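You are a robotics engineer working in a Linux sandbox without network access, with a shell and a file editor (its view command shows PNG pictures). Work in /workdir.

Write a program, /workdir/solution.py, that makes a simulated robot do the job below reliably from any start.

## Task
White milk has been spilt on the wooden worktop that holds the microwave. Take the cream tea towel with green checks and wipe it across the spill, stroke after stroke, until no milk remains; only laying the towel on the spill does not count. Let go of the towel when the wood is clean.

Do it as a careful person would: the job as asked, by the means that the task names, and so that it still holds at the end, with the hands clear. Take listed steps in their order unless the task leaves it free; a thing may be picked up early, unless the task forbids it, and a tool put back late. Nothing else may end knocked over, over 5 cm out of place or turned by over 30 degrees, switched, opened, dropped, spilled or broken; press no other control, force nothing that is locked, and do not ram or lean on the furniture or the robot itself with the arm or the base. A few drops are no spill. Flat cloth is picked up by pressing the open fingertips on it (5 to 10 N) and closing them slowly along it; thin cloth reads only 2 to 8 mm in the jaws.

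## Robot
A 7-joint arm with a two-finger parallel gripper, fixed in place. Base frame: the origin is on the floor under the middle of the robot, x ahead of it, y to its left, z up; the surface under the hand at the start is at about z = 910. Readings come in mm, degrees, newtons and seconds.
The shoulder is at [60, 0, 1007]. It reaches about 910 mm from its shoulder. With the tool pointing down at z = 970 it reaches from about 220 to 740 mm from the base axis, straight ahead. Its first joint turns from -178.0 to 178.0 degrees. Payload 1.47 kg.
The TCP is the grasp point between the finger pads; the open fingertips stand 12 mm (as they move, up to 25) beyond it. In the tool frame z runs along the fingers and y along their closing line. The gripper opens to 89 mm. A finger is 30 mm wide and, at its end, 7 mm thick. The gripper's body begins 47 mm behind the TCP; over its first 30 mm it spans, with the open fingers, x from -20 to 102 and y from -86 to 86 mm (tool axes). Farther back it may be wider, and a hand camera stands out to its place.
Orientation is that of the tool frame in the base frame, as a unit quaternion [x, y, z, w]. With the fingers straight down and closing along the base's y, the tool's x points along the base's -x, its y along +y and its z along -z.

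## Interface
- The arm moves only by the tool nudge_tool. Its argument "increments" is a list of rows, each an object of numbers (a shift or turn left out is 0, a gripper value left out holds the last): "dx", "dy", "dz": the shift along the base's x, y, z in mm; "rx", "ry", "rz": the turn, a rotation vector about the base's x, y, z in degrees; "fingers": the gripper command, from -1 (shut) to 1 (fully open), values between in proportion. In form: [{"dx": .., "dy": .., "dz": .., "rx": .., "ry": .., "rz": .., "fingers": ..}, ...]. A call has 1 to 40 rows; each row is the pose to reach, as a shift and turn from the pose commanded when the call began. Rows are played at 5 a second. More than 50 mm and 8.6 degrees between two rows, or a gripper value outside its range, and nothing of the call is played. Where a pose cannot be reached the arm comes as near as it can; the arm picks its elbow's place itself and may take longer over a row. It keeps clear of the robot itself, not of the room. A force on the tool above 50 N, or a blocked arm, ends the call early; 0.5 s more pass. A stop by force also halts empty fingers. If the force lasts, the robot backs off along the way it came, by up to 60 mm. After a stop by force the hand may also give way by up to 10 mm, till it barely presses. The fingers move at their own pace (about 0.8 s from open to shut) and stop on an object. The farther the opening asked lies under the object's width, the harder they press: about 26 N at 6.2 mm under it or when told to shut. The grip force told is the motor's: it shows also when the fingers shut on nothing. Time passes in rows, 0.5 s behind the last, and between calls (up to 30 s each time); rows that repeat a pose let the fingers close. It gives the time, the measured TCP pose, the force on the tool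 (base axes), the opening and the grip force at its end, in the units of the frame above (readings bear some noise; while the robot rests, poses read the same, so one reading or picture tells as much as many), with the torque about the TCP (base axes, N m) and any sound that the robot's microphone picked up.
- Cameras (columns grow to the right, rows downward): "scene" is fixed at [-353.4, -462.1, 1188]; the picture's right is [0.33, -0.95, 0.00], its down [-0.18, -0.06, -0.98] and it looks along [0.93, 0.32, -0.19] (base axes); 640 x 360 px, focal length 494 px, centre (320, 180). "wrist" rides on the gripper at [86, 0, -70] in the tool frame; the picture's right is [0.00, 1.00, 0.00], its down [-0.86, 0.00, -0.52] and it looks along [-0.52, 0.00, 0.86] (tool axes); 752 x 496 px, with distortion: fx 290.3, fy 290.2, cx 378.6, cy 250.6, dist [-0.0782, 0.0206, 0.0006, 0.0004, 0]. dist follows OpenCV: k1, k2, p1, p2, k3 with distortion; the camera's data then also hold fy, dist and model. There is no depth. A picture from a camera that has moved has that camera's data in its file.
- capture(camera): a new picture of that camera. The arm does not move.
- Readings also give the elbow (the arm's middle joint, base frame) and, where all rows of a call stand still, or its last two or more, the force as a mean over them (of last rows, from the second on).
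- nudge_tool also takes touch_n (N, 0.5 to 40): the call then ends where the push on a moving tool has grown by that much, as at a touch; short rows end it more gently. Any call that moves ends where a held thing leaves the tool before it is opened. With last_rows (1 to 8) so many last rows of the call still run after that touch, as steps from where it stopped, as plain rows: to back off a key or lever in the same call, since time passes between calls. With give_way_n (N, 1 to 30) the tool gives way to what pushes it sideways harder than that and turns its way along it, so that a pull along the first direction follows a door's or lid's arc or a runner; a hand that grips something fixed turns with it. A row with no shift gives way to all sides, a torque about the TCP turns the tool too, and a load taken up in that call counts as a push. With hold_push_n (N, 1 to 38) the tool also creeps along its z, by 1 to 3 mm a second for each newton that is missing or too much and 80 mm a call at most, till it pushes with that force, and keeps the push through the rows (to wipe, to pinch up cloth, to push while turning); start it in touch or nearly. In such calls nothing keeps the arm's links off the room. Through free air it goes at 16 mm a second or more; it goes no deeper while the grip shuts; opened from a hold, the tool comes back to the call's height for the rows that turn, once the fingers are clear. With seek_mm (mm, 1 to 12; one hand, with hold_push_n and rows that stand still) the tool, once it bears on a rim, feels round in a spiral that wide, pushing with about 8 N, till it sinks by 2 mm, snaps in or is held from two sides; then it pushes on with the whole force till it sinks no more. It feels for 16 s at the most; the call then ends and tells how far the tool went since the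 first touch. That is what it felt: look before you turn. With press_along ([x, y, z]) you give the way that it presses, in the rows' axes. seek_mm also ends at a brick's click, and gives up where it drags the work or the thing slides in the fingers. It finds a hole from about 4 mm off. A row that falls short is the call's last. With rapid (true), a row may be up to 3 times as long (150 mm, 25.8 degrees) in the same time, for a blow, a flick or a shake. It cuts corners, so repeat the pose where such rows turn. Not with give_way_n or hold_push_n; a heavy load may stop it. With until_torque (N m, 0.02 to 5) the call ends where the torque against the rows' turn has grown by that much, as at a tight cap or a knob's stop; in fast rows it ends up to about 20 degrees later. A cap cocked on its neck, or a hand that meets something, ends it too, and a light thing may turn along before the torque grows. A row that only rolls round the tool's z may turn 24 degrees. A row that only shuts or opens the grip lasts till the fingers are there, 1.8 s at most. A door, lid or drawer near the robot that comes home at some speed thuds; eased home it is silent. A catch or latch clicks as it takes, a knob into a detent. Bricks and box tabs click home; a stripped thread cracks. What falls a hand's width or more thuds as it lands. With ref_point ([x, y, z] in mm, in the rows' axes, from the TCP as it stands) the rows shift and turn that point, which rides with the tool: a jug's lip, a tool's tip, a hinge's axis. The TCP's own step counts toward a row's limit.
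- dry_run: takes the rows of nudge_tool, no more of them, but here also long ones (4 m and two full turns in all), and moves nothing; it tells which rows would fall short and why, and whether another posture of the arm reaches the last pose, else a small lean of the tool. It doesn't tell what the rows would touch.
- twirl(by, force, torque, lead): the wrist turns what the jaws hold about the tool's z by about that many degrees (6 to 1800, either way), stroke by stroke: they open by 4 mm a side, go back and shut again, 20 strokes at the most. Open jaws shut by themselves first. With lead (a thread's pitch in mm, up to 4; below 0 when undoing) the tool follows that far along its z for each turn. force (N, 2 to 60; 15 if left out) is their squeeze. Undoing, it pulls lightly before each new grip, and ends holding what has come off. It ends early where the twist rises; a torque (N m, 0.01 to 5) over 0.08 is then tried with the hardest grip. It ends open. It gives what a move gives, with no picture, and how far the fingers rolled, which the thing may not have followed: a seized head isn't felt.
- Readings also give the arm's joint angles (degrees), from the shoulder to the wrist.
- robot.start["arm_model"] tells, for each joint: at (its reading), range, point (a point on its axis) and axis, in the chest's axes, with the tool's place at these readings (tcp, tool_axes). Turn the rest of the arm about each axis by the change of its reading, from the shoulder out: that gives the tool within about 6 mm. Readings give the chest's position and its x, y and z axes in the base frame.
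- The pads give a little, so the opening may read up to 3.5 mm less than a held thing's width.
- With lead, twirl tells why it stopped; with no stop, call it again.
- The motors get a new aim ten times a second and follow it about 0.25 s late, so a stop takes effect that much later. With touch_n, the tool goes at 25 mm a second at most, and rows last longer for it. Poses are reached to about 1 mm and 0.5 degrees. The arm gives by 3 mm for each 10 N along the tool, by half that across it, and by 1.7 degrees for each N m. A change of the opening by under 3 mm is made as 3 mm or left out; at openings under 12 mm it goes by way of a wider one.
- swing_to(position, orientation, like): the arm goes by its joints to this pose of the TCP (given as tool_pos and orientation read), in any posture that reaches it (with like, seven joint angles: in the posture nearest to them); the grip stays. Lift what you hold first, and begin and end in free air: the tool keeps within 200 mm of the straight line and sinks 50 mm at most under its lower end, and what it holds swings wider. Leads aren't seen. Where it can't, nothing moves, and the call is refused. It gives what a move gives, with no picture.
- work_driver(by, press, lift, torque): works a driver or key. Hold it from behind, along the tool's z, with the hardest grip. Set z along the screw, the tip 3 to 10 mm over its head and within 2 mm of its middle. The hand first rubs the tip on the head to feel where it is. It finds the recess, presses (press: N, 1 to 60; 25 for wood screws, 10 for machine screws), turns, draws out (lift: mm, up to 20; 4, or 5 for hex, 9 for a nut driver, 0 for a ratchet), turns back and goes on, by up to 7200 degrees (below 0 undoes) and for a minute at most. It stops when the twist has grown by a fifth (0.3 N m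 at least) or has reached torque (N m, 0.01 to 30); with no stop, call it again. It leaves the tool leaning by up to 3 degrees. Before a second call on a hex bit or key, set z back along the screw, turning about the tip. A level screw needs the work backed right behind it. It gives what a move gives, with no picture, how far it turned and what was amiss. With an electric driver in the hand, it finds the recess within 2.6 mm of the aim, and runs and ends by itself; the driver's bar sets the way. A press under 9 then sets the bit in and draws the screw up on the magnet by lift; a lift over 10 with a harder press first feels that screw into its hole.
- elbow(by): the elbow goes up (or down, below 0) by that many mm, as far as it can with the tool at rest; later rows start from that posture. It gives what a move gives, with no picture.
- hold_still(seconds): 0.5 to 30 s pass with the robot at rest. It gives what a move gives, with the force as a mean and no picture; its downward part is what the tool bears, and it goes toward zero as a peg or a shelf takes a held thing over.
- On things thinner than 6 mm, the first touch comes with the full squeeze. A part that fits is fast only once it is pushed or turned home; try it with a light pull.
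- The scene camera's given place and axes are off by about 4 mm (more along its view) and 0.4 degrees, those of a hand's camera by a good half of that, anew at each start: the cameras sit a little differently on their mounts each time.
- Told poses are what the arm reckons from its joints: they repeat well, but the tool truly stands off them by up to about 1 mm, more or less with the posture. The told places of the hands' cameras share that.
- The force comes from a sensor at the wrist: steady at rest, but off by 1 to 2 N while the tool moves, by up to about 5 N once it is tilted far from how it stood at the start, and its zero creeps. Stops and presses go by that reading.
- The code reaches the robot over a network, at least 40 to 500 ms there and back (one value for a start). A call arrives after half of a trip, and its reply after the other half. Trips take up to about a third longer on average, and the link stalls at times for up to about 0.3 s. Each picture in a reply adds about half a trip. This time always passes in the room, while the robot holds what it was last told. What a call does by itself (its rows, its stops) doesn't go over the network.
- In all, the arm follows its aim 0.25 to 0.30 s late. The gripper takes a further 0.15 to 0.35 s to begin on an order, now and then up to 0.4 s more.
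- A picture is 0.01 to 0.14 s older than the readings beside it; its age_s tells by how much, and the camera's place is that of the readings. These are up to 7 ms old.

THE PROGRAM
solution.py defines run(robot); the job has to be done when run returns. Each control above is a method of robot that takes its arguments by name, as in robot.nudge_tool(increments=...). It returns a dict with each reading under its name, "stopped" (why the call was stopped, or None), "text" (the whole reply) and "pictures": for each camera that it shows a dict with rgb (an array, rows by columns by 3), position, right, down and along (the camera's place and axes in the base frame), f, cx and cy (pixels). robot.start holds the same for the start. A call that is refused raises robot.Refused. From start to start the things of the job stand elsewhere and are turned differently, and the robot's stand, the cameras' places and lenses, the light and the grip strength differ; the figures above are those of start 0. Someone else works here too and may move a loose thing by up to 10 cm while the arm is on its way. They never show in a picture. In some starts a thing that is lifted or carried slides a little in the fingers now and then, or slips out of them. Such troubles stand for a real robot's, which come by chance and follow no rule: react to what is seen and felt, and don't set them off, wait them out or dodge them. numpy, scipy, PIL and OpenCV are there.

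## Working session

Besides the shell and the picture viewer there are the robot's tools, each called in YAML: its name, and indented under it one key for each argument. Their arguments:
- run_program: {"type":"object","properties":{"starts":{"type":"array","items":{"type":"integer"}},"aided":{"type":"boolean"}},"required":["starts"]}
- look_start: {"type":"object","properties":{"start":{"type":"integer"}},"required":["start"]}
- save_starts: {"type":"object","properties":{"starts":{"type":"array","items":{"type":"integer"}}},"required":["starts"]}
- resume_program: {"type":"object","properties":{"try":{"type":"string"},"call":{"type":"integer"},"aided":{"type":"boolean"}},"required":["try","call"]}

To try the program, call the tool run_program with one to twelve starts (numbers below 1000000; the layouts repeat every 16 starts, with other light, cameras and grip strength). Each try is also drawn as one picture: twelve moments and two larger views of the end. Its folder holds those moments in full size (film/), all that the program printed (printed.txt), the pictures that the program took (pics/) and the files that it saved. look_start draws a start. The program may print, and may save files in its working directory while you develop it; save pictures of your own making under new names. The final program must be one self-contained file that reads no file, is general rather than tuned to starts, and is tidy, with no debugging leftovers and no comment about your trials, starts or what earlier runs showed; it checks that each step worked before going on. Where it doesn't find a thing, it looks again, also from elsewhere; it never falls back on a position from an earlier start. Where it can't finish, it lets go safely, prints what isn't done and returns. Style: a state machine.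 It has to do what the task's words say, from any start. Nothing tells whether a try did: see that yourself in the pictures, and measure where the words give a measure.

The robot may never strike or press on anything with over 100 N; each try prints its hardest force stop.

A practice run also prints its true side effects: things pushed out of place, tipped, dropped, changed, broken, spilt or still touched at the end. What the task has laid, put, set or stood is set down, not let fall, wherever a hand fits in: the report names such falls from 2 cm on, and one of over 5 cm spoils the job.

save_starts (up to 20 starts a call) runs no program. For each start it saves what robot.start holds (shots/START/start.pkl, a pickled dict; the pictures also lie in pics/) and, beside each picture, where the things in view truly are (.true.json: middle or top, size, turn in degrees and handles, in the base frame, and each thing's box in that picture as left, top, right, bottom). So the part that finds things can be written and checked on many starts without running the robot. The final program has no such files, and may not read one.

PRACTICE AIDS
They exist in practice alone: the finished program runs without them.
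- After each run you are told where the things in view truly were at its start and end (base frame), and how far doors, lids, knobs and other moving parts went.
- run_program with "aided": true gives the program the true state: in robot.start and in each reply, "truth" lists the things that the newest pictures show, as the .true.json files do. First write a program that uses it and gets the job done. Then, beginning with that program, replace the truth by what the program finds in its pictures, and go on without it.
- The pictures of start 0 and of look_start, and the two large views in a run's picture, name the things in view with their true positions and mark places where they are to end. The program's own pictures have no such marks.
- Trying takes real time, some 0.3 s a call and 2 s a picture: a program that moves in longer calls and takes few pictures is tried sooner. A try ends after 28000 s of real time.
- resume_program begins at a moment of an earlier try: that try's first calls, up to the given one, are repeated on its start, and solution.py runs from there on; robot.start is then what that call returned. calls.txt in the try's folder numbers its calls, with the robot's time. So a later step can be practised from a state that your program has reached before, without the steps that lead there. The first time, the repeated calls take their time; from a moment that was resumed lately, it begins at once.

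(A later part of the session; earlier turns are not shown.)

run_program:
  starts: [16,17,18,24,20,21,22,26,27,28,29,30]
  aided: true

```text
start 16: the program ran to its end; ended at 101 s after 53 calls; force stops 0; side effects: none; picture: runs/009_start16/film.png
truly, at the start (base frame, mm): tea towel middle [266.0, -385.0, 913.0], its own corners [[94.0, -357.0, 911.0], [100.0, -360.0, 913.0], [99.0, -360.0, 915.0], [102.0, -352.0, 917.0]], 26% lying open; lid middle [158.0, -512.0, 1120.0], turned -115.0 degrees; water bottle middle [158.0, -512.0, 1016.0], turned -115.0 degrees
truly, at the end (base frame, mm): tea towel middle [259.0, -381.0, 931.0], its own corners [[269.0, -291.0, 911.0], [275.0, -301.0, 911.0], [244.0, -325.0, 911.0], [222.0, -322.0, 911.0]], 11% lying open; lid middle [158.0, -512.0, 1120.0], turned -115.0 degrees; water bottle middle [158.0, -512.0, 1016.0], turned -115.0 degrees
[] 
       35.2 [654.8, -131.1, 1039.5] [-0.2, 0.0, -0.1] w 88.4 [] 
       37.0 [586.5, -115.3, 1189.4] [0.2, 0.2, -0.5] w 88.4 [] 
  37.0 s  FIND_TOWEL
       39.2 [579.7, -144.5, 1191.3] [0.1, 0.4, 0.3] w 88.4 [] 
towel at [ 638. -155.]
  39.2 s  APPROACH
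       40.8 [584.2, -126.2, 1189.7] [0.3, 0.2, -0.2] w 88.4 [] 
       42.8 [651.7, -140.5, 980.1] [0.4, 0.3, 0.4] w 88.4 [] 
overlap 0.8526011560693642
  42.8 s  GRASP
       47.1 [651.6, -140.7, 929.8] [0.1, 0.0, 1.0] w 88.7 ['touch_n'] stopped in row 16: the force on the tool changed by as much as was asked; the commanded pose now lies on the row's line, as far along as the tool got
       54.3 [652.5, -141.0, 940.3] [-1.0, -0.3, 6.9] w 13.1 ['hold_push_n'] 
  54.3 s  WIPE
       56.6 [474.8, -268.1, 940.2] [2.7, 2.6, 6.9] w 13.1 ['hold_push_n'] 
       59.0 [604.9, -72.7, 940.4] [-2.2, -2.5, 6.4] w 13.1 ['hold_push_n'] 
       61.4 [444.9, -189.3, 940.5] [2.6, 2.0, 5.8] w 13.1 ['hold_push_n'] 
       63.6 [629.1, -103.1, 940.0] [-3.2, -1.3, 6.1] w 12.8 ['hold_push_n'] 
       65.8 [468.9, -222.3, 940.2] [2.4, 1.2, 5.4] w 12.8 ['hold_push_n'] 
       68.0 [652.3, -135.6, 940.2] [-3.1, -1.1, 6.2] w 12.8 ['hold_push_n'] 
       70.3 [476.7, -266.7, 940.1] [2.9, 1.2, 5.8] w 12.8 ['hold_push_n'] 
       72.7 [605.5, -72.3, 940.1] [-2.9, -2.3, 7.2] w 12.8 ['hold_push_n'] 
       75.0 [444.9, -189.2, 940.3] [3.1, 1.1, 6.1] w 12.8 ['hold_push_n'] 
       77.2 [628.8, -103.2, 940.3] [-2.9, -1.3, 5.8] w 12.8 ['hold_push_n'] 
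       79.4 [469.5, -222.0, 940.4] [2.7, 1.3, 5.8] w 12.8 ['hold_push_n'] 
  79.4 s  INSPECT
       81.4 [326.3, -305.8, 940.1] [2.6, 1.9, 6.5] w 12.8 ['hold_push_n'] 
       83.7 [323.3, -304.7, 1081.4] [-0.1, 0.0, -0.7] w 12.8 [] 
0 mm2 look milky
  83.7 s  PUT_DOWN
       86.8 [258.7, -380.1, 979.7] [0.1, 0.1, -0.3] w 12.8 [] 
       89.9 [259.3, -380.5, 943.0] [-0.1, 0.3, 2.2] w 12.8 ['touch_n'] stopped in row 12: the force on the tool changed by as much as was asked; the commanded pose now lies on the row's line, as far along as the tool got
       91.0 [258.9, -379.9, 949.1] [-0.1, 0.0, 0.0] w 12.8 [] 
       93.2 [258.9, -380.3, 949.3] [-0.1, 0.2, 0.0] w 88.7 [] 
       95.4 [259.9, -379.0, 1189.4] [0.2, 0.1, -0.2] w 88.7 [] 
  95.4 s  VERIFY
       98.0 [420.8, -259.4, 1190.5] [-0.1, -0.1, 0.1] w 88.7 [] 
       99.2 [419.9, -259.1, 1115.7] [0.2, 0.5, 0.6] w 88.7 [] 
       100.9 [419.6, -259.2, 1188.5] [0.2, 0.0, -0.3] w 88.7 [] 
Done: the wood is clean and the towel is let go.

start 17: the program ran to its end; ended at 124 s after 72 calls; force stops 0; side effects: none; picture: runs/009_start17/film.png
truly, at the start (base frame, mm): tea towel middle [266.0, -456.0, 913.0], its own corners [[94.0, -428.0, 911.0], [100.0, -431.0, 913.0], [100.0, -431.0, 915.0], [102.0, -423.0, 917.0]], 26% lying open; lid middle [209.0, -633.0, 1120.0], turned -115.0 degrees; water bottle middle [209.0, -633.0, 1016.0], turned -115.0 degrees
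truly, at the end (base frame, mm): tea towel middle [262.0, -423.0, 933.0], its own corners [[273.0, -387.0, 911.0], [245.0, -384.0, 911.0], [241.0, -398.0, 911.0], [195.0, -403.0, 912.0]], 10% lying open; lid middle [209.0, -633.0, 1120.0], turned -115.0 degrees; water bottle middle [209.0, -633.0, 1016.0], turned -115.0 degrees
truly, parts that move: top counter drawer slides from 0 (shut) to 475 (open) mm: 0 at the start, 0 to 0 on the way, 0 at the end
.0, -301.5, 938.4] [3.0, 1.1, 5.9] w 7.6 ['hold_push_n'] 
  68.8 s  INSPECT
       70.5 [324.9, -378.7, 938.3] [3.2, 1.3, 6.5] w 7.6 ['hold_push_n'] 
       72.5 [322.5, -377.9, 1081.3] [0.0, -0.1, -1.0] w 7.6 [] 
       73.8 [325.4, -378.1, 1145.6] [0.1, -0.3, -0.9] w 7.6 [] 
4603 mm2 look milky
       76.4 [397.0, -324.3, 979.6] [0.0, -0.1, -0.2] w 7.6 [] 
       79.2 [397.5, -324.7, 945.6] [0.5, 0.3, 2.0] w 7.6 ['touch_n'] stopped in row 11: the force on the tool changed by as much as was asked; the commanded pose now lies on the row's line, as far along as the tool got
  79.2 s  WIPE
       81.6 [657.1, -207.2, 941.0] [-2.6, -0.9, 5.9] w 7.6 ['hold_push_n'] 
       84.0 [444.3, -368.8, 941.1] [2.9, 1.4, 6.0] w 7.6 ['hold_push_n'] 
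       86.4 [604.8, -146.6, 940.8] [-1.7, -2.3, 6.0] w 7.6 ['hold_push_n'] 
       88.4 [446.3, -265.5, 941.0] [2.7, 1.8, 6.0] w 7.6 ['hold_push_n'] 
       90.5 [629.6, -178.5, 940.7] [-2.9, -1.1, 6.2] w 7.6 ['hold_push_n'] 
       92.7 [454.1, -310.8, 940.9] [2.6, 1.5, 6.3] w 7.6 ['hold_push_n'] 
       94.9 [652.9, -210.2, 940.7] [-2.6, -0.5, 5.8] w 7.6 ['hold_push_n'] 
       97.3 [444.2, -367.4, 941.0] [2.7, 1.2, 6.0] w 7.6 ['hold_push_n'] 
       99.7 [605.5, -147.6, 940.6] [-2.3, -1.7, 6.5] w 7.6 ['hold_push_n'] 
       101.7 [446.1, -265.5, 940.9] [2.7, 1.2, 6.3] w 7.6 ['hold_push_n'] 
       103.8 [630.3, -177.3, 940.7] [-2.7, -0.8, 5.8] w 7.6 ['hold_push_n'] 
       106.0 [453.6, -311.5, 940.7] [2.8, 1.6, 6.0] w 7.6 ['hold_push_n'] 
 106.0 s  INSPECT
       107.6 [324.5, -379.2, 940.7] [2.8, 1.5, 6.2] w 7.6 ['hold_push_n'] 
       109.6 [321.3, -378.2, 1081.1] [0.3, 0.0, -1.3] w 7.6 [] 
       110.4 [324.8, -378.8, 1085.6] [0.1, -0.1, -1.0] w 7.6 [] 
0 mm2 look milky
 110.4 s  PUT_DOWN
       112.7 [258.2, -451.5, 979.1] [-0.2, -0.2, -0.7] w 7.6 [] 
       115.5 [258.4, -451.5, 944.9] [0.1, -0.5, 1.6] w 7.6 ['touch_n'] stopped in row 11: the force on the tool changed by as much as was asked; the commanded pose now lies on the row's line, as far along as the tool got
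       116.3 [258.1, -451.0, 951.5] [0.2, -0.2, -0.4] w 7.6 [] 
       118.3 [257.9, -451.3, 951.5] [0.1, -0.1, -0.5] w 88.8 [] 
       120.2 [258.8, -450.7, 1189.8] [0.1, -0.1, -0.4] w 88.8 [] 
 120.2 s  VERIFY
       121.9 [419.2, -332.1, 1190.7] [0.1, -0.1, 0.1] w 88.8 [] 
       123.0 [419.6, -333.1, 1114.5] [-0.1, -0.2, 0.1] w 88.8 [] 
       124.1 [419.3, -332.1, 1189.7] [0.5, -0.1, -0.3] w 88.8 [] 
Done: the wood is clean and the towel is let go.

start 18: the program ran to its end; ended at 93 s after 55 calls; force stops 0; side effects: none; picture: runs/009_start18/film.png
truly, at the start (base frame, mm): tea towel middle [301.0, -420.0, 913.0], its own corners [[130.0, -392.0, 911.0], [135.0, -395.0, 913.0], [135.0, -395.0, 915.0], [137.0, -388.0, 917.0]], 26% lying open; lid middle [252.0, -606.0, 1120.0], turned -115.0 degrees; water bottle middle [252.0, -606.0, 1016.0], turned -115.0 degrees
truly, at the end (base frame, mm): tea towel middle [282.0, -403.0, 936.0], its own corners [[260.0, -366.0, 911.0], [228.0, -369.0, 911.0], [224.0, -370.0, 913.0], [223.0, -365.0, 915.0]], 10% lying open; lid middle [252.0, -606.0, 1120.0], turned -115.0 degrees; water bottle middle [252.0, -606.0, 1016.0], turned -115.0 degrees
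truly, parts that move: top counter drawer slides from 0 (shut) to 475 (open) mm: 0 at the start, 0 to 0 on the way, 0 at the end; second counter drawer slides from 0 (shut) to 475 (open) mm: 0 at the start, 0 to 0 on the way, 0 at the end
4, -308.2, 939.3] [3.5, 1.9, 6.8] w 8.8 ['hold_push_n'] 
       42.0 [639.6, -108.7, 939.4] [-2.8, -2.5, 6.5] w 8.5 ['hold_push_n'] 
       44.0 [479.0, -223.9, 939.2] [3.1, 2.7, 7.0] w 8.8 ['hold_push_n'] 
       46.0 [663.0, -139.4, 939.1] [-3.8, -1.9, 6.8] w 8.5 ['hold_push_n'] 
       48.1 [503.6, -256.6, 938.9] [3.3, 2.0, 6.4] w 8.5 ['hold_push_n'] 
  48.1 s  INSPECT
       50.0 [358.9, -341.6, 939.2] [3.4, 1.5, 6.1] w 8.5 ['hold_push_n'] 
       52.0 [357.1, -339.5, 1080.2] [0.1, 0.0, -0.8] w 8.5 [] 
       52.9 [359.7, -340.5, 1086.0] [0.2, 0.1, -0.8] w 8.5 [] 
       54.7 [359.7, -340.4, 1092.5] [-0.1, 0.1, -0.1] w 44.5 [] 
       56.3 [359.7, -340.4, 1092.5] [-0.1, 0.1, -0.1] w 0.0 [] 
  56.3 s  REGRIP
the hold on the towel is lost (the jaws are empty)
       57.2 [359.4, -340.4, 1099.3] [0.2, 0.1, 0.0] w 0.0 [] 
       59.2 [359.5, -340.4, 1099.3] [0.2, 0.2, -0.1] w 88.8 [] 
       60.4 [359.5, -340.0, 1190.7] [0.1, 0.1, -0.1] w 88.8 [] 
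  60.4 s  FIND_TOWEL
       61.9 [375.9, -363.6, 1188.7] [0.2, 0.1, -0.2] w 88.8 [] 
towel at [ 362. -346.]
  61.9 s  APPROACH
       63.0 [386.6, -356.8, 1190.8] [-0.1, -0.1, 0.0] w 88.8 [] 
       65.0 [387.0, -357.0, 979.6] [0.1, -0.2, -0.2] w 88.8 [] 
overlap 0.7562548362135671
  65.0 s  GRASP
       68.9 [388.0, -357.4, 928.1] [0.2, 0.1, 1.5] w 88.8 ['touch_n'] stopped in row 16: the force on the tool changed by as much as was asked; the commanded pose now lies on the row's line, as far along as the tool got
       74.7 [387.6, -358.7, 940.0] [0.2, -1.1, 7.3] w 14.5 ['hold_push_n'] 
  74.7 s  WIPE
  74.7 s  INSPECT
       75.7 [360.8, -339.4, 940.2] [1.8, -0.5, 6.3] w 14.0 ['hold_push_n'] 
       77.8 [358.2, -338.2, 1081.1] [0.1, -0.1, -1.3] w 11.5 [] 
0 mm2 look milky
  77.8 s  PUT_DOWN
       80.4 [291.1, -415.9, 978.6] [0.2, 0.1, -0.6] w 11.5 [] 
       83.4 [291.6, -416.4, 941.9] [0.3, -0.1, 1.4] w 11.5 ['touch_n'] stopped in row 12: the force on the tool changed by as much as was asked; the commanded pose now lies on the row's line, as far along as the tool got
       84.3 [291.1, -415.7, 947.8] [0.2, -0.2, -0.4] w 11.5 [] 
       86.3 [291.2, -415.9, 947.8] [0.1, 0.0, 0.0] w 88.8 [] 
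       88.3 [292.0, -415.2, 1189.9] [-0.1, 0.0, -0.2] w 88.8 [] 
  88.3 s  VERIFY
       90.4 [454.3, -295.0, 1191.2] [0.3, 0.3, 0.1] w 88.8 [] 
       91.6 [453.7, -294.3, 1114.2] [0.0, 0.1, -0.6] w 88.8 [] 
       93.0 [453.4, -294.5, 1190.6] [-0.2, 0.4, -0.2] w 88.8 [] 
Done: the wood is clean and the towel is let go.

start 24: the program ran to its end; ended at 108 s after 55 calls; force stops 0; side effects: none; picture: runs/009_start24/film.png
truly, at the start (base frame, mm): tea towel middle [337.0, -456.0, 913.0], its own corners [[165.0, -428.0, 911.0], [171.0, -431.0, 913.0], [170.0, -430.0, 915.0], [173.0, -423.0, 917.0]], 26% lying open
truly, at the end (base frame, mm): tea towel middle [327.0, -419.0, 936.0], its own corners [[320.0, -370.0, 911.0], [316.0, -380.0, 916.0], [308.0, -397.0, 911.0], [312.0, -377.0, 914.0]], 10% lying open; lid middle [188.0, -542.0, 1120.0], turned -115.0 degrees; water bottle middle [188.0, -542.0, 1016.0], turned -115.0 degrees
truly, parts that move: top counter drawer slides from 0 (shut) to 475 (open) mm: 0 at the start, 0 to 0 on the way, 0 at the end; second counter drawer slides from 0 (shut) to 475 (open) mm: 0 at the start, 0 to 0 on the way, 0 at the end; third counter drawer slides from 0 (shut) to 475 (open) mm: 0 at the start, 0 to 0 on the way, 0 at the end
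6.2, -355.9, 938.7] [3.2, 2.3, 6.7] w 8.0 ['hold_push_n'] 
       48.1 [679.7, -143.7, 938.7] [-2.0, -2.9, 6.0] w 8.0 ['hold_push_n'] 
       50.4 [519.6, -259.2, 938.8] [3.5, 1.3, 5.9] w 8.0 ['hold_push_n'] 
       52.7 [703.1, -173.8, 938.6] [-3.3, -0.6, 4.8] w 8.0 ['hold_push_n'] 
       55.0 [536.7, -298.7, 938.5] [2.5, 2.0, 6.9] w 8.0 ['hold_push_n'] 
  55.0 s  INSPECT
       56.9 [400.5, -376.0, 938.7] [3.6, 1.8, 6.4] w 8.0 ['hold_push_n'] 
       59.2 [397.4, -376.9, 1080.3] [0.4, 0.3, -0.9] w 7.7 [] 
       60.3 [400.5, -375.6, 1086.1] [0.0, -0.1, -1.1] w 7.7 [] 
       62.4 [400.0, -375.3, 1092.6] [0.0, 0.0, -0.1] w 44.9 [] 
       64.4 [399.9, -375.3, 1092.6] [0.0, 0.0, 0.0] w 0.0 [] 
  64.4 s  REGRIP
the hold on the towel is lost (the jaws are empty)
       65.5 [400.2, -375.3, 1099.9] [-0.3, 0.2, 0.0] w 0.0 [] 
       67.8 [400.1, -375.5, 1099.9] [-0.3, 0.2, 0.0] w 88.7 [] 
       69.3 [400.3, -375.4, 1190.6] [-0.2, 0.3, -0.1] w 88.7 [] 
  69.3 s  FIND_TOWEL
       71.8 [407.7, -397.6, 1189.1] [0.3, 0.1, -0.1] w 88.7 [] 
towel at [ 396. -381.]
  71.8 s  APPROACH
       73.5 [421.3, -399.8, 1190.3] [0.4, 0.3, 0.1] w 88.7 [] 
       75.6 [432.2, -411.0, 979.9] [0.0, -0.4, -0.2] w 88.7 [] 
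overlap 0.820534223706177
  75.6 s  GRASP
       80.1 [433.4, -411.1, 929.1] [0.1, 0.3, 2.2] w 89.2 ['touch_n'] stopped in row 15: the force on the tool changed by as much as was asked; the commanded pose now lies on the row's line, as far along as the tool got
       86.2 [432.5, -412.1, 941.2] [-0.7, 0.4, 7.6] w 12.4 ['hold_push_n'] 
  86.2 s  WIPE
  86.2 s  INSPECT
       87.5 [401.4, -375.8, 941.4] [1.2, -1.3, 7.2] w 12.1 ['hold_push_n'] 
       89.8 [399.2, -374.3, 1080.8] [0.1, 0.2, -1.2] w 10.0 [] 
0 mm2 look milky
  89.8 s  PUT_DOWN
       93.4 [339.4, -447.1, 979.5] [-0.1, 0.2, -0.5] w 10.0 [] 
       96.5 [339.6, -447.9, 946.1] [0.0, 0.3, 1.7] w 10.4 ['touch_n'] stopped in row 11: the force on the tool changed by as much as was asked; the commanded pose now lies on the row's line, as far along as the tool got
       97.6 [339.4, -447.4, 952.8] [0.4, 0.0, -0.4] w 10.0 [] 
       99.7 [339.6, -447.7, 953.1] [0.4, 0.1, -0.3] w 88.7 [] 
       101.8 [339.4, -447.3, 1189.4] [-0.1, 0.4, -0.8] w 88.7 [] 
 101.8 s  VERIFY
       104.3 [489.7, -325.5, 1190.1] [0.2, 0.0, 0.0] w 88.7 [] 
       105.6 [495.0, -330.5, 1115.2] [0.2, 0.1, 0.2] w 88.7 [] 
       107.5 [489.9, -326.3, 1189.6] [0.4, 0.1, -0.3] w 88.7 [] 
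Done: the wood is clean and the towel is let go.

start 20: the program ran to its end; ended at 79 s after 50 calls; force stops 0; side effects: none; picture: runs/009_start20/film.png
truly, at the start (base frame, mm): tea towel middle [301.0, -420.0, 913.0], its own corners [[130.0, -392.0, 911.0], [136.0, -395.0, 913.0], [135.0, -395.0, 915.0], [137.0, -388.0, 917.0]], 26% lying open
truly, at the end (base frame, mm): tea towel middle [305.0, -413.0, 928.0], its own corners [[309.0, -315.0, 911.0], [312.0, -321.0, 913.0], [281.0, -336.0, 911.0], [271.0, -341.0, 911.0]], 12% lying open
      23.0 [290.4, -414.3, 1190.2] [0.0, 0.0, -0.3] w 88.9 [] 
  23.0 s  FIND_TOWEL
       24.2 [305.9, -429.8, 1190.5] [-0.1, 0.3, -0.2] w 88.9 [] 
towel at [ 293. -414.]
  24.2 s  APPROACH
       25.3 [294.2, -413.3, 1189.5] [0.0, 0.2, -0.3] w 88.9 [] 
       27.1 [294.1, -414.0, 980.3] [-0.1, 0.4, -0.1] w 88.9 [] 
overlap 0.9319764327798608
  27.1 s  GRASP
       31.1 [294.6, -414.8, 926.5] [-0.2, -0.1, 1.5] w 88.9 ['touch_n'] stopped in row 16: the force on the tool changed by as much as was asked; the commanded pose now lies on the row's line, as far along as the tool got
       36.0 [294.5, -415.7, 939.5] [-0.6, -0.1, 7.7] w 7.3 ['hold_push_n'] 
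  36.0 s  WIPE
       39.7 [687.3, -170.1, 939.8] [-3.3, -1.5, 6.1] w 7.3 ['hold_push_n'] 
       41.7 [525.3, -290.9, 939.9] [3.2, 1.8, 5.8] w 6.8 ['hold_push_n'] 
       43.7 [637.9, -109.8, 939.6] [-1.6, -2.2, 4.7] w 6.8 ['hold_push_n'] 
       45.7 [478.2, -226.6, 939.4] [3.3, 2.4, 6.9] w 6.8 ['hold_push_n'] 
       47.7 [661.3, -140.0, 939.7] [-3.0, -0.5, 4.1] w 6.8 ['hold_push_n'] 
       49.8 [501.7, -259.5, 939.5] [2.7, 2.0, 6.4] w 6.8 ['hold_push_n'] 
       51.8 [684.9, -172.6, 939.7] [-3.8, -1.2, 6.3] w 6.8 ['hold_push_n'] 
       53.8 [524.7, -291.4, 939.8] [3.0, 1.1, 5.6] w 6.8 ['hold_push_n'] 
       55.8 [638.4, -109.4, 939.5] [-3.0, -2.3, 6.4] w 6.8 ['hold_push_n'] 
       57.8 [477.8, -226.8, 939.8] [3.1, 1.7, 6.6] w 6.8 ['hold_push_n'] 
       59.8 [661.2, -140.4, 939.8] [-2.7, -0.8, 4.3] w 6.8 ['hold_push_n'] 
       61.8 [502.1, -259.1, 939.5] [2.9, 1.8, 6.4] w 6.8 ['hold_push_n'] 
  61.8 s  INSPECT
       63.7 [357.2, -342.7, 939.6] [3.2, 0.6, 5.6] w 6.8 ['hold_push_n'] 
       65.7 [355.6, -342.5, 1081.3] [-0.5, 0.1, -1.3] w 6.8 [] 
1 mm2 look milky
  65.7 s  PUT_DOWN
       68.0 [294.8, -415.5, 980.1] [0.4, 0.4, -0.1] w 6.8 [] 
       70.6 [294.3, -415.6, 951.6] [-0.3, 0.3, 2.5] w 6.8 ['touch_n'] stopped in row 10: the force on the tool changed by as much as was asked; the commanded pose now lies on the row's line, as far along as the tool got
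       71.4 [294.2, -415.3, 958.2] [-0.4, 0.3, -0.3] w 6.8 [] 
       73.6 [294.2, -415.5, 958.4] [-0.4, 0.3, -0.5] w 88.9 [] 
       75.4 [293.4, -415.6, 1190.2] [-0.5, 0.2, -0.6] w 88.9 [] 
  75.4 s  VERIFY
       77.2 [452.5, -296.4, 1189.5] [0.0, -0.4, 0.1] w 88.9 [] 
       78.2 [451.4, -296.4, 1115.3] [0.1, 0.4, -0.3] w 88.9 [] 
       79.4 [451.5, -295.7, 1190.0] [-0.5, 0.2, -0.3] w 88.9 [] 
Done: the wood is clean and the towel is let go.

start 21: the program ran to its end; ended at 83 s after 48 calls; force stops 0; side effects: none; picture: runs/009_start21/film.png
truly, at the start (base frame, mm): tea towel middle [301.0, -350.0, 913.0], its own corners [[130.0, -322.0, 911.0], [136.0, -325.0, 913.0], [135.0, -324.0, 915.0], [137.0, -317.0, 917.0]], 26% lying open
truly, at the end (base frame, mm): tea towel middle [316.0, -337.0, 930.0], its own corners [[284.0, -264.0, 911.0], [276.0, -269.0, 915.0], [257.0, -276.0, 912.0], [255.0, -252.0, 911.0]], 13% lying open
 
       26.8 [524.0, -216.6, 937.8] [3.5, 1.8, 6.2] w 7.6 ['hold_push_n'] 
  26.8 s  INSPECT
       28.7 [357.1, -271.8, 937.8] [3.5, 0.3, 6.2] w 7.6 ['hold_push_n'] 
       30.8 [355.6, -270.3, 1081.2] [0.1, 0.2, -0.6] w 7.6 [] 
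       32.3 [357.1, -270.2, 1144.8] [-0.1, -0.1, -0.9] w 7.6 [] 
4118 mm2 look milky
       35.0 [429.0, -215.1, 980.0] [0.0, -0.4, 0.2] w 7.6 [] 
       37.9 [429.9, -215.5, 947.9] [0.6, 0.3, 2.1] w 7.6 ['touch_n'] stopped in row 11: the force on the tool changed by as much as was asked; the commanded pose now lies on the row's line, as far along as the tool got
  37.9 s  WIPE
       40.4 [686.8, -98.9, 942.5] [-2.4, -0.6, 5.3] w 7.6 ['hold_push_n'] 
       42.4 [527.2, -222.3, 942.1] [2.1, 1.0, 5.2] w 7.6 ['hold_push_n'] 
       44.5 [636.3, -40.6, 941.5] [-2.4, -1.7, 5.8] w 7.6 ['hold_push_n'] 
       46.6 [478.4, -158.7, 941.1] [2.2, 1.1, 5.1] w 7.6 ['hold_push_n'] 
       48.7 [660.3, -69.5, 941.1] [-3.0, -1.3, 6.7] w 7.6 ['hold_push_n'] 
       50.8 [502.8, -191.1, 940.8] [2.5, 1.9, 6.6] w 7.6 ['hold_push_n'] 
       52.9 [684.3, -101.6, 940.6] [-3.1, -1.6, 6.8] w 7.6 ['hold_push_n'] 
       55.0 [527.1, -222.2, 940.7] [2.4, 1.6, 5.5] w 7.6 ['hold_push_n'] 
       57.0 [635.7, -40.1, 940.9] [-2.0, -2.8, 6.3] w 7.6 ['hold_push_n'] 
       59.1 [478.6, -158.7, 940.5] [2.3, 1.3, 4.6] w 7.6 ['hold_push_n'] 
       61.2 [660.2, -69.2, 940.5] [-2.9, -1.0, 6.5] w 7.6 ['hold_push_n'] 
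       63.3 [503.5, -191.5, 940.3] [2.6, 1.3, 6.2] w 7.6 ['hold_push_n'] 
  63.3 s  INSPECT
       65.2 [357.2, -271.6, 940.4] [2.6, 1.0, 5.7] w 7.6 ['hold_push_n'] 
       67.2 [353.4, -270.6, 1080.3] [0.0, 0.0, -1.1] w 7.6 [] 
       68.1 [357.5, -270.2, 1085.2] [-0.1, -0.4, -1.2] w 7.6 [] 
0 mm2 look milky
  68.1 s  PUT_DOWN
       70.7 [291.9, -339.9, 979.4] [0.2, 0.1, -0.6] w 7.6 [] 
       73.5 [292.4, -340.8, 947.8] [-0.3, -0.3, 2.1] w 7.6 ['touch_n'] stopped in row 11: the force on the tool changed by as much as was asked; the commanded pose now lies on the row's line, as far along as the tool got
       74.3 [292.2, -340.2, 954.3] [0.0, -0.2, 0.1] w 7.6 [] 
       76.4 [292.2, -340.3, 954.5] [-0.1, -0.1, -0.2] w 88.8 [] 
       78.3 [292.0, -339.7, 1190.2] [-0.2, -0.3, -0.7] w 88.8 [] 
  78.3 s  VERIFY
       80.2 [450.8, -224.8, 1189.9] [0.1, -0.3, -0.1] w 88.8 [] 
       81.3 [449.1, -224.9, 1115.1] [-0.3, 0.2, -0.1] w 88.8 [] 
       82.6 [449.0, -225.0, 1188.9] [0.3, -0.8, -0.6] w 88.8 [] 
Done: the wood is clean and the towel is let go.

start 22: the program ran to its end; ended at 124 s after 75 calls; force stops 0; side effects: none; picture: runs/009_start22/film.png
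truly, at the start (base frame, mm): tea towel middle [266.0, -385.0, 913.0], its own corners [[94.0, -357.0, 911.0], [100.0, -360.0, 913.0], [100.0, -360.0, 915.0], [102.0, -352.0, 917.0]], 26% lying open; top counter drawer middle [603.0, -139.0, 778.0], slid to 0.0 (shut 0.0, open 475.0)
truly, at the end (base frame, mm): tea towel middle [253.0, -359.0, 931.0], its own corners [[274.0, -308.0, 911.0], [214.0, -320.0, 911.0], [197.0, -308.0, 911.0], [203.0, -296.0, 912.0]], 12% lying open; lid middle [185.0, -539.0, 1120.0], turned -115.0 degrees; water bottle middle [185.0, -539.0, 1016.0], turned -115.0 degrees
truly, parts that move: top counter drawer slides from 0 (shut) to 475 (open) mm: 0 at the start, 0 to 0 on the way, 0 at the end; second counter drawer slides from 0 (shut) to 475 (open) mm: 0 at the start, 0 to 0 on the way, 0 at the end
.5 [278.5, -408.0, 1190.4] [0.1, 0.2, -0.1] w 88.8 [] 
towel at [ 274. -385.]
  61.5 s  APPROACH
       63.5 [290.0, -417.2, 1189.8] [-0.2, 0.4, -0.1] w 88.8 [] 
       65.4 [290.8, -417.0, 981.1] [0.4, 0.3, -0.2] w 88.8 [] 
overlap 0.7940334128878281
  65.4 s  GRASP
       69.5 [290.5, -417.3, 928.7] [0.4, -0.4, 1.3] w 88.8 ['touch_n'] stopped in row 16: the force on the tool changed by as much as was asked; the commanded pose now lies on the row's line, as far along as the tool got
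       75.3 [291.6, -418.0, 941.2] [-0.5, 0.5, 7.8] w 11.1 ['hold_push_n'] 
  75.3 s  WIPE
       79.0 [658.5, -141.0, 941.9] [-2.1, -0.5, 5.6] w 11.1 ['hold_push_n'] 
       81.3 [461.7, -288.3, 941.8] [2.4, 0.9, 6.2] w 10.8 ['hold_push_n'] 
       83.8 [609.8, -80.1, 941.6] [-1.9, -0.8, 6.7] w 11.1 ['hold_push_n'] 
       85.9 [448.9, -199.1, 941.7] [1.9, 1.2, 6.4] w 10.8 ['hold_push_n'] 
       88.0 [633.3, -111.2, 941.5] [-1.9, -1.2, 5.6] w 11.1 ['hold_push_n'] 
       90.0 [472.4, -231.1, 941.8] [1.3, 0.8, 6.0] w 10.8 ['hold_push_n'] 
       92.1 [657.0, -143.6, 941.9] [-1.9, -0.5, 5.4] w 10.8 ['hold_push_n'] 
       94.4 [461.9, -288.6, 941.6] [1.8, 0.9, 6.2] w 10.8 ['hold_push_n'] 
       96.9 [609.8, -80.0, 941.6] [-1.7, -1.5, 6.2] w 11.1 ['hold_push_n'] 
       99.0 [448.7, -199.5, 941.7] [1.7, 1.0, 6.0] w 10.8 ['hold_push_n'] 
       101.1 [633.2, -110.9, 941.4] [-2.5, -0.7, 7.1] w 10.8 ['hold_push_n'] 
       103.2 [472.6, -231.8, 941.9] [1.6, 0.7, 5.5] w 10.8 ['hold_push_n'] 
 103.2 s  INSPECT
       105.0 [325.6, -307.5, 941.6] [1.7, 1.3, 6.5] w 10.8 ['hold_push_n'] 
       107.2 [323.6, -307.0, 1081.8] [0.1, 0.3, -0.9] w 10.5 [] 
       108.8 [326.1, -306.6, 1144.3] [0.3, 0.1, -1.1] w 10.5 [] 
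0 mm2 look milky
 108.8 s  PUT_DOWN
       111.9 [255.2, -382.3, 979.7] [-0.4, -0.2, -0.2] w 10.5 [] 
       114.9 [256.0, -383.4, 944.6] [0.3, -0.4, 2.4] w 10.5 ['touch_n'] stopped in row 12: the force on the tool changed by as much as was asked; the commanded pose now lies on the row's line, as far along as the tool got
       115.7 [255.5, -382.5, 950.5] [0.3, -0.2, -0.2] w 10.5 [] 
       117.6 [255.5, -382.5, 950.2] [0.0, 0.0, 0.0] w 88.3 [] 
       119.6 [255.1, -382.1, 1190.4] [-0.1, -0.1, -0.1] w 88.3 [] 
 119.6 s  VERIFY
       121.8 [419.4, -263.3, 1190.6] [-0.2, -0.2, -0.2] w 88.3 [] 
       123.0 [418.9, -261.4, 1114.3] [-0.3, 0.0, -0.2] w 88.3 [] 
       124.3 [418.8, -262.4, 1189.3] [0.3, -0.5, -0.5] w 88.3 [] 
Done: the wood is clean and the towel is let go.

start 26: the program ran to its end; ended at 88 s after 58 calls; force stops 0; side effects: none; picture: runs/009_start26/film.png
truly, at the start (base frame, mm): tea towel middle [301.0, -420.0, 913.0], its own corners [[130.0, -392.0, 911.0], [136.0, -395.0, 913.0], [135.0, -395.0, 915.0], [137.0, -388.0, 917.0]], 26% lying open
truly, at the end (base frame, mm): tea towel middle [315.0, -405.0, 927.0], its own corners [[328.0, -318.0, 911.0], [327.0, -325.0, 911.0], [314.0, -327.0, 911.0], [303.0, -332.0, 911.0]], 13% lying open; lid middle [161.0, -514.0, 1120.0], turned -115.0 degrees; water bottle middle [161.0, -514.0, 1016.0], turned -115.0 degrees
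iew 0 [ 548. -225.] [ 297. -414.]
       30.0 [309.4, -429.9, 1189.2] [0.3, 0.1, 0.4] w 88.8 [] 
towel at [ 290. -416.]
  30.0 s  APPROACH
       31.2 [297.4, -411.3, 1190.2] [0.2, -0.2, 0.3] w 88.8 [] 
       33.0 [296.3, -411.2, 980.8] [0.3, 0.6, 0.7] w 88.8 [] 
overlap 0.934073682355015
  33.0 s  GRASP
       37.3 [297.2, -412.0, 925.1] [0.5, -0.2, 2.1] w 88.8 ['touch_n'] stopped in row 17: the force on the tool changed by as much as was asked; the commanded pose now lies on the row's line, as far along as the tool got
       42.1 [298.3, -412.3, 938.2] [1.0, 0.1, 6.3] w 7.7 ['hold_push_n'] 
  42.1 s  WIPE
       45.7 [686.2, -170.5, 937.9] [-2.8, -1.5, 6.1] w 7.2 ['hold_push_n'] 
       47.9 [492.3, -317.4, 937.8] [3.0, 1.2, 5.8] w 7.2 ['hold_push_n'] 
       50.3 [638.0, -109.4, 937.7] [-2.7, -2.2, 5.5] w 7.2 ['hold_push_n'] 
       52.4 [477.2, -226.8, 938.0] [2.8, 1.5, 5.1] w 7.2 ['hold_push_n'] 
       54.4 [661.9, -141.4, 937.6] [-3.1, -1.6, 6.0] w 7.2 ['hold_push_n'] 
       56.4 [502.1, -259.8, 937.6] [3.1, 2.0, 7.0] w 7.2 ['hold_push_n'] 
       58.4 [685.0, -172.7, 937.6] [-3.2, -1.7, 6.6] w 7.2 ['hold_push_n'] 
       60.6 [492.6, -317.5, 937.6] [3.1, 2.5, 7.0] w 7.2 ['hold_push_n'] 
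       63.0 [637.6, -109.4, 937.5] [-2.4, -1.8, 6.2] w 7.2 ['hold_push_n'] 
       65.1 [477.3, -226.7, 937.8] [2.7, 1.5, 5.3] w 7.2 ['hold_push_n'] 
       67.1 [661.7, -141.2, 937.3] [-3.0, -1.5, 6.5] w 7.2 ['hold_push_n'] 
       69.1 [502.3, -259.9, 937.7] [2.8, 1.9, 5.6] w 7.2 ['hold_push_n'] 
  69.1 s  INSPECT
       70.9 [358.9, -343.7, 937.6] [3.4, 1.4, 6.1] w 7.2 ['hold_push_n'] 
       72.9 [355.9, -343.3, 1080.9] [0.5, -0.2, -1.1] w 7.2 [] 
       73.8 [358.8, -343.6, 1085.3] [0.1, 0.1, -0.6] w 7.2 [] 
0 mm2 look milky
  73.8 s  PUT_DOWN
       76.2 [297.3, -411.8, 979.8] [0.6, 0.0, 0.4] w 7.2 [] 
       78.8 [298.7, -412.6, 949.6] [0.3, -0.2, 1.8] w 7.2 ['touch_n'] stopped in row 10: the force on the tool changed by as much as was asked; the commanded pose now lies on the row's line, as far along as the tool got
       79.6 [297.8, -411.4, 956.8] [-0.2, -0.3, 0.6] w 7.2 [] 
       81.6 [298.0, -412.1, 956.6] [0.2, 0.0, -0.2] w 88.3 [] 
       83.4 [298.5, -411.6, 1189.4] [0.1, -0.3, 0.0] w 88.3 [] 
  83.4 s  VERIFY
       85.3 [452.7, -297.8, 1190.7] [0.1, 0.2, 0.1] w 88.3 [] 
       86.3 [452.0, -297.2, 1115.1] [0.1, -0.4, 0.4] w 88.3 [] 
       87.5 [451.9, -297.5, 1189.1] [0.3, 0.3, -0.7] w 88.3 [] 
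Done: the wood is clean and the towel is let go.

start 27: the program ran to its end; ended at 74 s after 46 calls; force stops 0; side effects: none; picture: runs/009_start27/film.png
truly, at the start (base frame, mm): tea towel middle [301.0, -420.0, 913.0], its own corners [[130.0, -392.0, 911.0], [136.0, -395.0, 913.0], [135.0, -395.0, 915.0], [137.0, -388.0, 917.0]], 26% lying open; lid middle [244.0, -676.0, 1120.0], turned -115.0 degrees; water bottle middle [244.0, -676.0, 1016.0], turned -115.0 degrees
truly, at the end (base frame, mm): tea towel middle [321.0, -406.0, 927.0], its own corners [[308.0, -325.0, 911.0], [308.0, -328.0, 912.0], [273.0, -349.0, 911.0], [272.0, -345.0, 912.0]], 13% lying open; lid middle [244.0, -676.0, 1120.0], turned -115.0 degrees
, -0.7] w 88.8 [] 
       15.4 [308.4, -428.1, 1190.6] [0.0, 0.0, 0.1] w 88.8 [] 
towel at [ 293. -413.]
  15.4 s  APPROACH
       16.6 [294.9, -414.2, 1190.1] [0.3, -0.5, -0.5] w 88.8 [] 
       18.5 [293.1, -414.5, 980.4] [0.8, -0.4, 0.1] w 88.8 [] 
overlap 0.9309718437783833
  18.5 s  GRASP
       22.7 [294.1, -414.6, 925.9] [0.2, -0.2, 1.5] w 88.8 ['touch_n'] stopped in row 17: the force on the tool changed by as much as was asked; the commanded pose now lies on the row's line, as far along as the tool got
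       27.9 [294.1, -415.2, 938.6] [0.0, -1.0, 6.7] w 8.4 ['hold_push_n'] 
  27.9 s  WIPE
       31.6 [687.4, -171.3, 938.7] [-3.4, -1.9, 5.8] w 8.4 ['hold_push_n'] 
       33.8 [510.0, -301.8, 938.3] [3.0, 1.9, 6.4] w 8.4 ['hold_push_n'] 
       36.1 [638.5, -111.6, 938.3] [-3.2, -3.2, 7.0] w 8.4 ['hold_push_n'] 
       38.1 [479.7, -225.1, 938.4] [3.3, 2.0, 6.3] w 8.1 ['hold_push_n'] 
       40.2 [662.1, -141.6, 938.3] [-3.7, -1.5, 6.1] w 8.1 ['hold_push_n'] 
       42.2 [503.1, -258.6, 938.5] [2.9, 1.7, 5.2] w 8.1 ['hold_push_n'] 
       44.3 [685.5, -172.8, 938.3] [-3.3, -1.3, 5.8] w 8.1 ['hold_push_n'] 
       46.3 [509.7, -302.4, 938.4] [3.6, 1.3, 6.2] w 8.1 ['hold_push_n'] 
       48.6 [638.2, -111.2, 938.3] [-2.5, -3.0, 6.1] w 8.1 ['hold_push_n'] 
       50.6 [479.5, -225.4, 938.3] [3.5, 2.0, 6.7] w 8.1 ['hold_push_n'] 
       52.7 [661.8, -142.3, 938.3] [-3.1, -1.4, 5.5] w 8.1 ['hold_push_n'] 
       54.7 [503.7, -257.3, 938.3] [2.8, 1.9, 6.8] w 8.1 ['hold_push_n'] 
  54.7 s  INSPECT
       56.6 [359.0, -341.4, 938.2] [3.7, 1.5, 6.2] w 8.1 ['hold_push_n'] 
       58.6 [356.0, -341.2, 1080.5] [0.1, -0.2, -1.1] w 8.1 [] 
       59.5 [359.2, -341.0, 1086.1] [-0.1, -0.5, -1.2] w 8.1 [] 
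0 mm2 look milky
  59.5 s  PUT_DOWN
       61.9 [293.7, -414.9, 978.8] [0.1, 0.1, -0.3] w 8.1 [] 
       64.7 [293.7, -415.1, 946.1] [0.2, -0.5, 1.1] w 8.1 ['touch_n'] stopped in row 11: the force on the tool changed by as much as was asked; the commanded pose now lies on the row's line, as far along as the tool got
       65.5 [293.6, -414.8, 952.5] [0.1, -0.2, -0.3] w 8.1 [] 
       67.6 [294.1, -414.8, 952.7] [-0.2, -0.4, -0.5] w 88.3 [] 
       69.5 [294.2, -414.1, 1189.8] [0.0, 0.0, -0.6] w 88.3 [] 
  69.5 s  VERIFY
       71.3 [452.8, -296.4, 1190.2] [-0.8, -0.5, -0.1] w 88.3 [] 
       72.4 [453.4, -295.1, 1115.2] [-0.5, -0.1, -0.1] w 88.3 [] 
       73.6 [453.3, -296.0, 1189.4] [0.1, -0.2, -0.7] w 88.3 [] 
Done: the wood is clean and the towel is let go.

start 28: the program ran to its end; ended at 76 s after 40 calls; force stops 0; side effects: none; picture: runs/009_start28/film.png
truly, at the start (base frame, mm): tea towel middle [337.0, -456.0, 913.0], its own corners [[165.0, -428.0, 911.0], [171.0, -431.0, 913.0], [170.0, -430.0, 915.0], [173.0, -423.0, 917.0]], 26% lying open; lid middle [244.0, -597.0, 1120.0], turned -115.0 degrees; water bottle middle [244.0, -597.0, 1016.0], turned -115.0 degrees
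truly, at the end (base frame, mm): tea towel middle [405.0, -394.0, 927.0], its own corners [[323.0, -317.0, 911.0], [356.0, -325.0, 912.0], [326.0, -295.0, 911.0], [335.0, -296.0, 914.0]], 10% lying open; lid middle [244.0, -597.0, 1120.0], turned -115.0 degrees; water bottle middle [244.0, -597.0, 1016.0], turned -115.0 degrees
truly, parts that move: top counter drawer slides from 0 (shut) to 475 (open) mm: 0 at the start, 0 to 0 on the way, 0 at the end; second counter drawer slides from 0 (shut) to 475 (open) mm: 0 at the start, 0 to 0 on the way, 0 at the end; third counter drawer slides from 0 (shut) to 475 (open) mm: 0 at the start, 0 to 0 on the way, 0 at the end
1189.9] [-0.1, -0.4, 0.2] w 88.8 [] 
towel at [ 329. -448.]
   8.5 s  APPROACH
       9.9 [330.0, -446.6, 1189.7] [0.0, -0.2, 0.4] w 88.8 [] 
       11.8 [330.3, -447.5, 980.9] [-0.1, 0.0, 0.2] w 88.8 [] 
overlap 0.9225328947368421
  11.8 s  GRASP
       13.5 [397.8, -396.1, 979.7] [0.2, 0.3, 0.1] w 88.8 [] 
       17.3 [398.2, -396.6, 925.6] [0.9, -0.2, 1.5] w 88.8 ['touch_n'] stopped in row 16: the force on the tool changed by as much as was asked; the commanded pose now lies on the row's line, as far along as the tool got
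       27.9 [397.5, -397.7, 938.1] [0.0, -1.1, 6.8] w 6.0 ['hold_push_n'] 
  27.9 s  WIPE
       31.0 [713.2, -194.9, 938.5] [-3.7, -1.4, 7.4] w 5.6 ['hold_push_n'] 
       33.5 [498.8, -372.8, 938.2] [3.8, 1.2, 5.3] w 5.2 ['hold_push_n'] 
       36.2 [677.2, -138.0, 938.4] [-2.1, -2.6, 6.2] w 5.2 ['hold_push_n'] 
       38.5 [499.8, -270.3, 937.9] [2.8, 1.5, 5.9] w 5.2 ['hold_push_n'] 
       40.8 [701.5, -169.2, 938.3] [-3.6, -1.5, 6.6] w 5.2 ['hold_push_n'] 
       43.1 [508.6, -315.2, 938.4] [3.2, 1.9, 5.7] w 5.2 ['hold_push_n'] 
       45.4 [710.0, -197.2, 938.5] [-2.9, -1.4, 5.9] w 5.2 ['hold_push_n'] 
       47.9 [499.4, -373.2, 938.3] [3.4, 1.5, 6.4] w 5.2 ['hold_push_n'] 
       50.5 [677.0, -138.7, 938.2] [-2.6, -2.6, 6.7] w 5.2 ['hold_push_n'] 
       52.8 [499.6, -269.5, 938.2] [3.0, 1.5, 5.6] w 5.2 ['hold_push_n'] 
       55.1 [701.9, -169.3, 938.4] [-3.2, -0.7, 6.4] w 5.2 ['hold_push_n'] 
       57.4 [507.6, -315.4, 938.1] [3.1, 1.4, 5.5] w 5.2 ['hold_push_n'] 
  57.4 s  INSPECT
       58.9 [399.5, -375.2, 938.2] [3.0, 1.3, 5.6] w 5.2 ['hold_push_n'] 
       61.0 [395.5, -374.7, 1080.6] [0.4, 0.2, -0.9] w 5.2 [] 
       61.9 [399.0, -374.6, 1085.2] [0.2, 0.3, -0.5] w 5.2 [] 
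2 mm2 look milky
  61.9 s  PUT_DOWN
       64.3 [396.8, -397.4, 979.9] [0.3, 0.2, 0.5] w 5.2 [] 
       67.1 [398.1, -397.9, 947.2] [0.3, 0.1, 2.7] w 5.2 ['touch_n'] stopped in row 11: the force on the tool changed by as much as was asked; the commanded pose now lies on the row's line, as far along as the tool got
       68.0 [397.0, -397.6, 953.3] [0.6, 0.1, 0.1] w 5.2 [] 
       70.2 [397.0, -397.8, 953.5] [0.1, 0.3, -0.1] w 88.4 [] 
       72.0 [397.9, -396.5, 1189.9] [0.3, 0.1, -0.2] w 88.8 [] 
  72.0 s  VERIFY
       73.7 [489.5, -326.3, 1189.6] [0.5, 0.3, 0.0] w 88.8 [] 
       74.8 [492.4, -327.5, 1115.7] [-0.2, 0.3, 0.4] w 88.8 [] 
       76.1 [490.4, -326.4, 1188.9] [0.6, 0.0, -0.9] w 88.8 [] 
Done: the wood is clean and the towel is let go.

start 29: the program ran to its end; ended at 107 s after 60 calls; force stops 0; side effects: none; picture: runs/009_start29/film.png
truly, at the start (base frame, mm): tea towel middle [337.0, -456.0, 913.0], its own corners [[165.0, -428.0, 911.0], [171.0, -431.0, 913.0], [170.0, -430.0, 915.0], [173.0, -423.0, 917.0]], 26% lying open; lid middle [251.0, -604.0, 1120.0], turned -115.0 degrees; water bottle middle [251.0, -604.0, 1016.0], turned -115.0 degrees
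truly, at the end (base frame, mm): tea towel middle [373.0, -407.0, 929.0], its own corners [[307.0, -362.0, 911.0], [308.0, -370.0, 911.0], [299.0, -362.0, 911.0], [278.0, -374.0, 911.0]], 10% lying open; lid middle [251.0, -604.0, 1120.0], turned -115.0 degrees; water bottle middle [251.0, -604.0, 1016.0], turned -115.0 degrees
['hold_push_n'] 
  50.2 s  INSPECT
       52.1 [402.9, -382.3, 939.2] [2.5, 1.5, 6.0] w 6.8 ['hold_push_n'] 
       54.2 [400.1, -381.8, 1080.6] [-0.1, -0.2, -0.7] w 6.8 [] 
       55.0 [403.1, -382.1, 1085.6] [-0.3, 0.7, -0.4] w 6.8 [] 
       56.5 [402.3, -381.3, 1144.5] [0.0, 0.7, -0.8] w 6.8 [] 
1007 mm2 look milky
       59.1 [475.0, -327.0, 981.0] [0.0, 0.0, 0.7] w 6.8 [] 
       61.5 [474.9, -327.4, 957.1] [0.1, 0.2, 2.9] w 6.8 ['touch_n'] stopped in row 9: the force on the tool changed by as much as was asked; the commanded pose now lies on the row's line, as far along as the tool got
  61.5 s  WIPE
       64.0 [698.9, -163.4, 953.8] [-2.2, -0.2, 6.1] w 6.8 ['hold_push_n'] 
       66.0 [536.6, -287.4, 952.4] [1.4, 1.4, 5.6] w 6.8 ['hold_push_n'] 
       68.1 [665.8, -125.5, 952.2] [-2.0, -0.8, 6.0] w 6.8 ['hold_push_n'] 
       70.2 [504.2, -245.0, 951.8] [1.7, 0.9, 6.2] w 6.8 ['hold_push_n'] 
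       72.2 [672.5, -133.9, 951.6] [-1.6, -0.9, 6.1] w 6.8 ['hold_push_n'] 
       74.3 [512.4, -256.1, 951.8] [1.8, 1.7, 6.1] w 6.8 ['hold_push_n'] 
       76.3 [696.3, -164.9, 951.7] [-1.7, 0.2, 5.5] w 6.8 ['hold_push_n'] 
       78.4 [536.6, -287.5, 951.6] [1.4, 1.4, 6.5] w 6.8 ['hold_push_n'] 
       80.4 [665.4, -125.1, 951.5] [-1.3, -1.1, 5.7] w 6.8 ['hold_push_n'] 
       82.5 [504.9, -245.0, 951.2] [1.9, 1.0, 6.9] w 6.8 ['hold_push_n'] 
       84.5 [672.0, -134.5, 951.0] [-2.2, -1.1, 6.4] w 6.8 ['hold_push_n'] 
       86.6 [512.6, -255.2, 951.3] [1.8, 0.4, 6.6] w 6.8 ['hold_push_n'] 
  86.6 s  INSPECT
       88.5 [403.0, -381.8, 951.5] [1.0, 1.4, 6.3] w 6.8 ['hold_push_n'] 
       90.5 [399.4, -383.0, 1081.5] [0.0, 0.0, -0.4] w 6.8 [] 
       91.4 [404.0, -382.0, 1085.7] [0.2, 0.6, -0.2] w 6.8 [] 
0 mm2 look milky
  91.4 s  PUT_DOWN
       93.8 [299.1, -379.2, 979.4] [0.3, 0.0, 0.8] w 6.8 [] 
       96.6 [298.9, -379.4, 946.8] [-0.2, -0.3, 2.7] w 6.8 ['touch_n'] stopped in row 11: the force on the tool changed by as much as was asked; the commanded pose now lies on the row's line, as far along as the tool got
       97.5 [299.2, -378.8, 952.5] [0.2, -0.1, 0.7] w 6.8 [] 
       99.5 [299.1, -379.0, 952.5] [-0.2, 0.1, 0.8] w 88.8 [] 
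       101.4 [299.1, -379.0, 1190.4] [0.4, -0.1, 0.4] w 88.8 [] 
 101.4 s  VERIFY
       104.1 [486.8, -329.2, 1190.7] [0.3, 0.6, 0.5] w 88.8 [] 
       105.4 [496.6, -334.8, 1114.0] [-0.1, 0.4, 0.0] w 88.8 [] 
       106.8 [488.5, -328.5, 1191.0] [-0.2, 0.1, 0.6] w 88.8 [] 
Done: the wood is clean and the towel is let go.

start 30: the program ran to its end; ended at 41 s after 22 calls; force stops 0; side effects: towel was laid on the spill, not wiped over it; picture: runs/009_start30/film.png
truly, at the start (base frame, mm): tea towel middle [266.0, -385.0, 913.0], its own corners [[94.0, -357.0, 911.0], [100.0, -360.0, 913.0], [100.0, -360.0, 915.0], [102.0, -352.0, 917.0]], 26% lying open; top counter drawer middle [603.0, -139.0, 778.0], slid to 0.0 (shut 0.0, open 475.0)
truly, at the end (base frame, mm): tea towel middle [322.0, -320.0, 923.0], its own corners [[246.0, -319.0, 911.0], [253.0, -327.0, 912.0], [248.0, -329.0, 911.0], [231.0, -359.0, 911.0]], 17% lying open; lid middle [135.0, -488.0, 1120.0], turned -115.0 degrees; water bottle middle [135.0, -488.0, 1016.0], turned -115.0 degrees
truly, parts that move: top counter drawer slides from 0 (shut) to 475 (open) mm: 0 at the start, 0 to 0 on the way, 0 at the end; second counter drawer slides from 0 (shut) to 475 (open) mm: 0 at the start, 0 to 0 on the way, 0 at the end
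SCENARIO give_up
   0.0 s  FIND_SPILL
       1.1 [391.1, -7.4, 1189.9] [0.2, 0.0, 0.0] w 88.7 [] 
       6.7 [420.3, -302.2, 1189.8] [0.5, 0.0, 0.6] w 88.7 [] 
milk at [ 515. -193.]
   6.7 s  FIND_TOWEL
       9.5 [278.7, -393.7, 1189.3] [0.4, -0.1, -0.2] w 88.7 [] 
towel at [ 255. -382.]
   9.5 s  APPROACH
       11.0 [255.3, -381.1, 1190.2] [0.2, 0.0, -0.2] w 88.7 [] 
       13.0 [255.6, -381.2, 980.1] [0.5, 0.1, -0.4] w 88.7 [] 
overlap 0.9287785429503443
  13.0 s  GRASP
       17.7 [255.3, -382.2, 926.0] [-0.1, 0.0, 1.5] w 88.7 ['touch_n'] stopped in row 17: the force on the tool changed by as much as was asked; the commanded pose now lies on the row's line, as far along as the tool got
       23.9 [256.2, -382.5, 938.6] [0.6, -0.6, 6.2] w 8.0 ['hold_push_n'] 
  23.9 s  WIPE
  23.9 s  INSPECT
       25.6 [324.1, -309.8, 938.4] [-1.0, -1.2, 7.3] w 8.0 ['hold_push_n'] 
       27.8 [325.1, -307.2, 1081.4] [0.3, -0.5, -0.7] w 8.0 [] 
       29.6 [325.4, -309.8, 1145.2] [0.1, -0.1, -0.8] w 8.0 [] 
11510 mm2 look milky
Not done: the milk is not known to be wiped up, because a fault was injected.
       32.5 [326.0, -310.1, 979.6] [0.2, 0.0, -0.2] w 8.0 [] 
       35.7 [326.4, -310.0, 941.8] [0.7, -0.2, 2.5] w 8.0 ['touch_n'] stopped in row 12: the force on the tool changed by as much as was asked; the commanded pose now lies on the row's line, as far along as the tool got
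       36.7 [326.2, -310.0, 947.6] [0.3, 0.1, -0.1] w 8.0 [] 
       38.9 [325.4, -310.4, 947.8] [0.3, 0.0, -0.4] w 88.7 [] 
       41.1 [325.0, -309.8, 1189.8] [0.5, -0.1, -0.4] w 88.7 []
```

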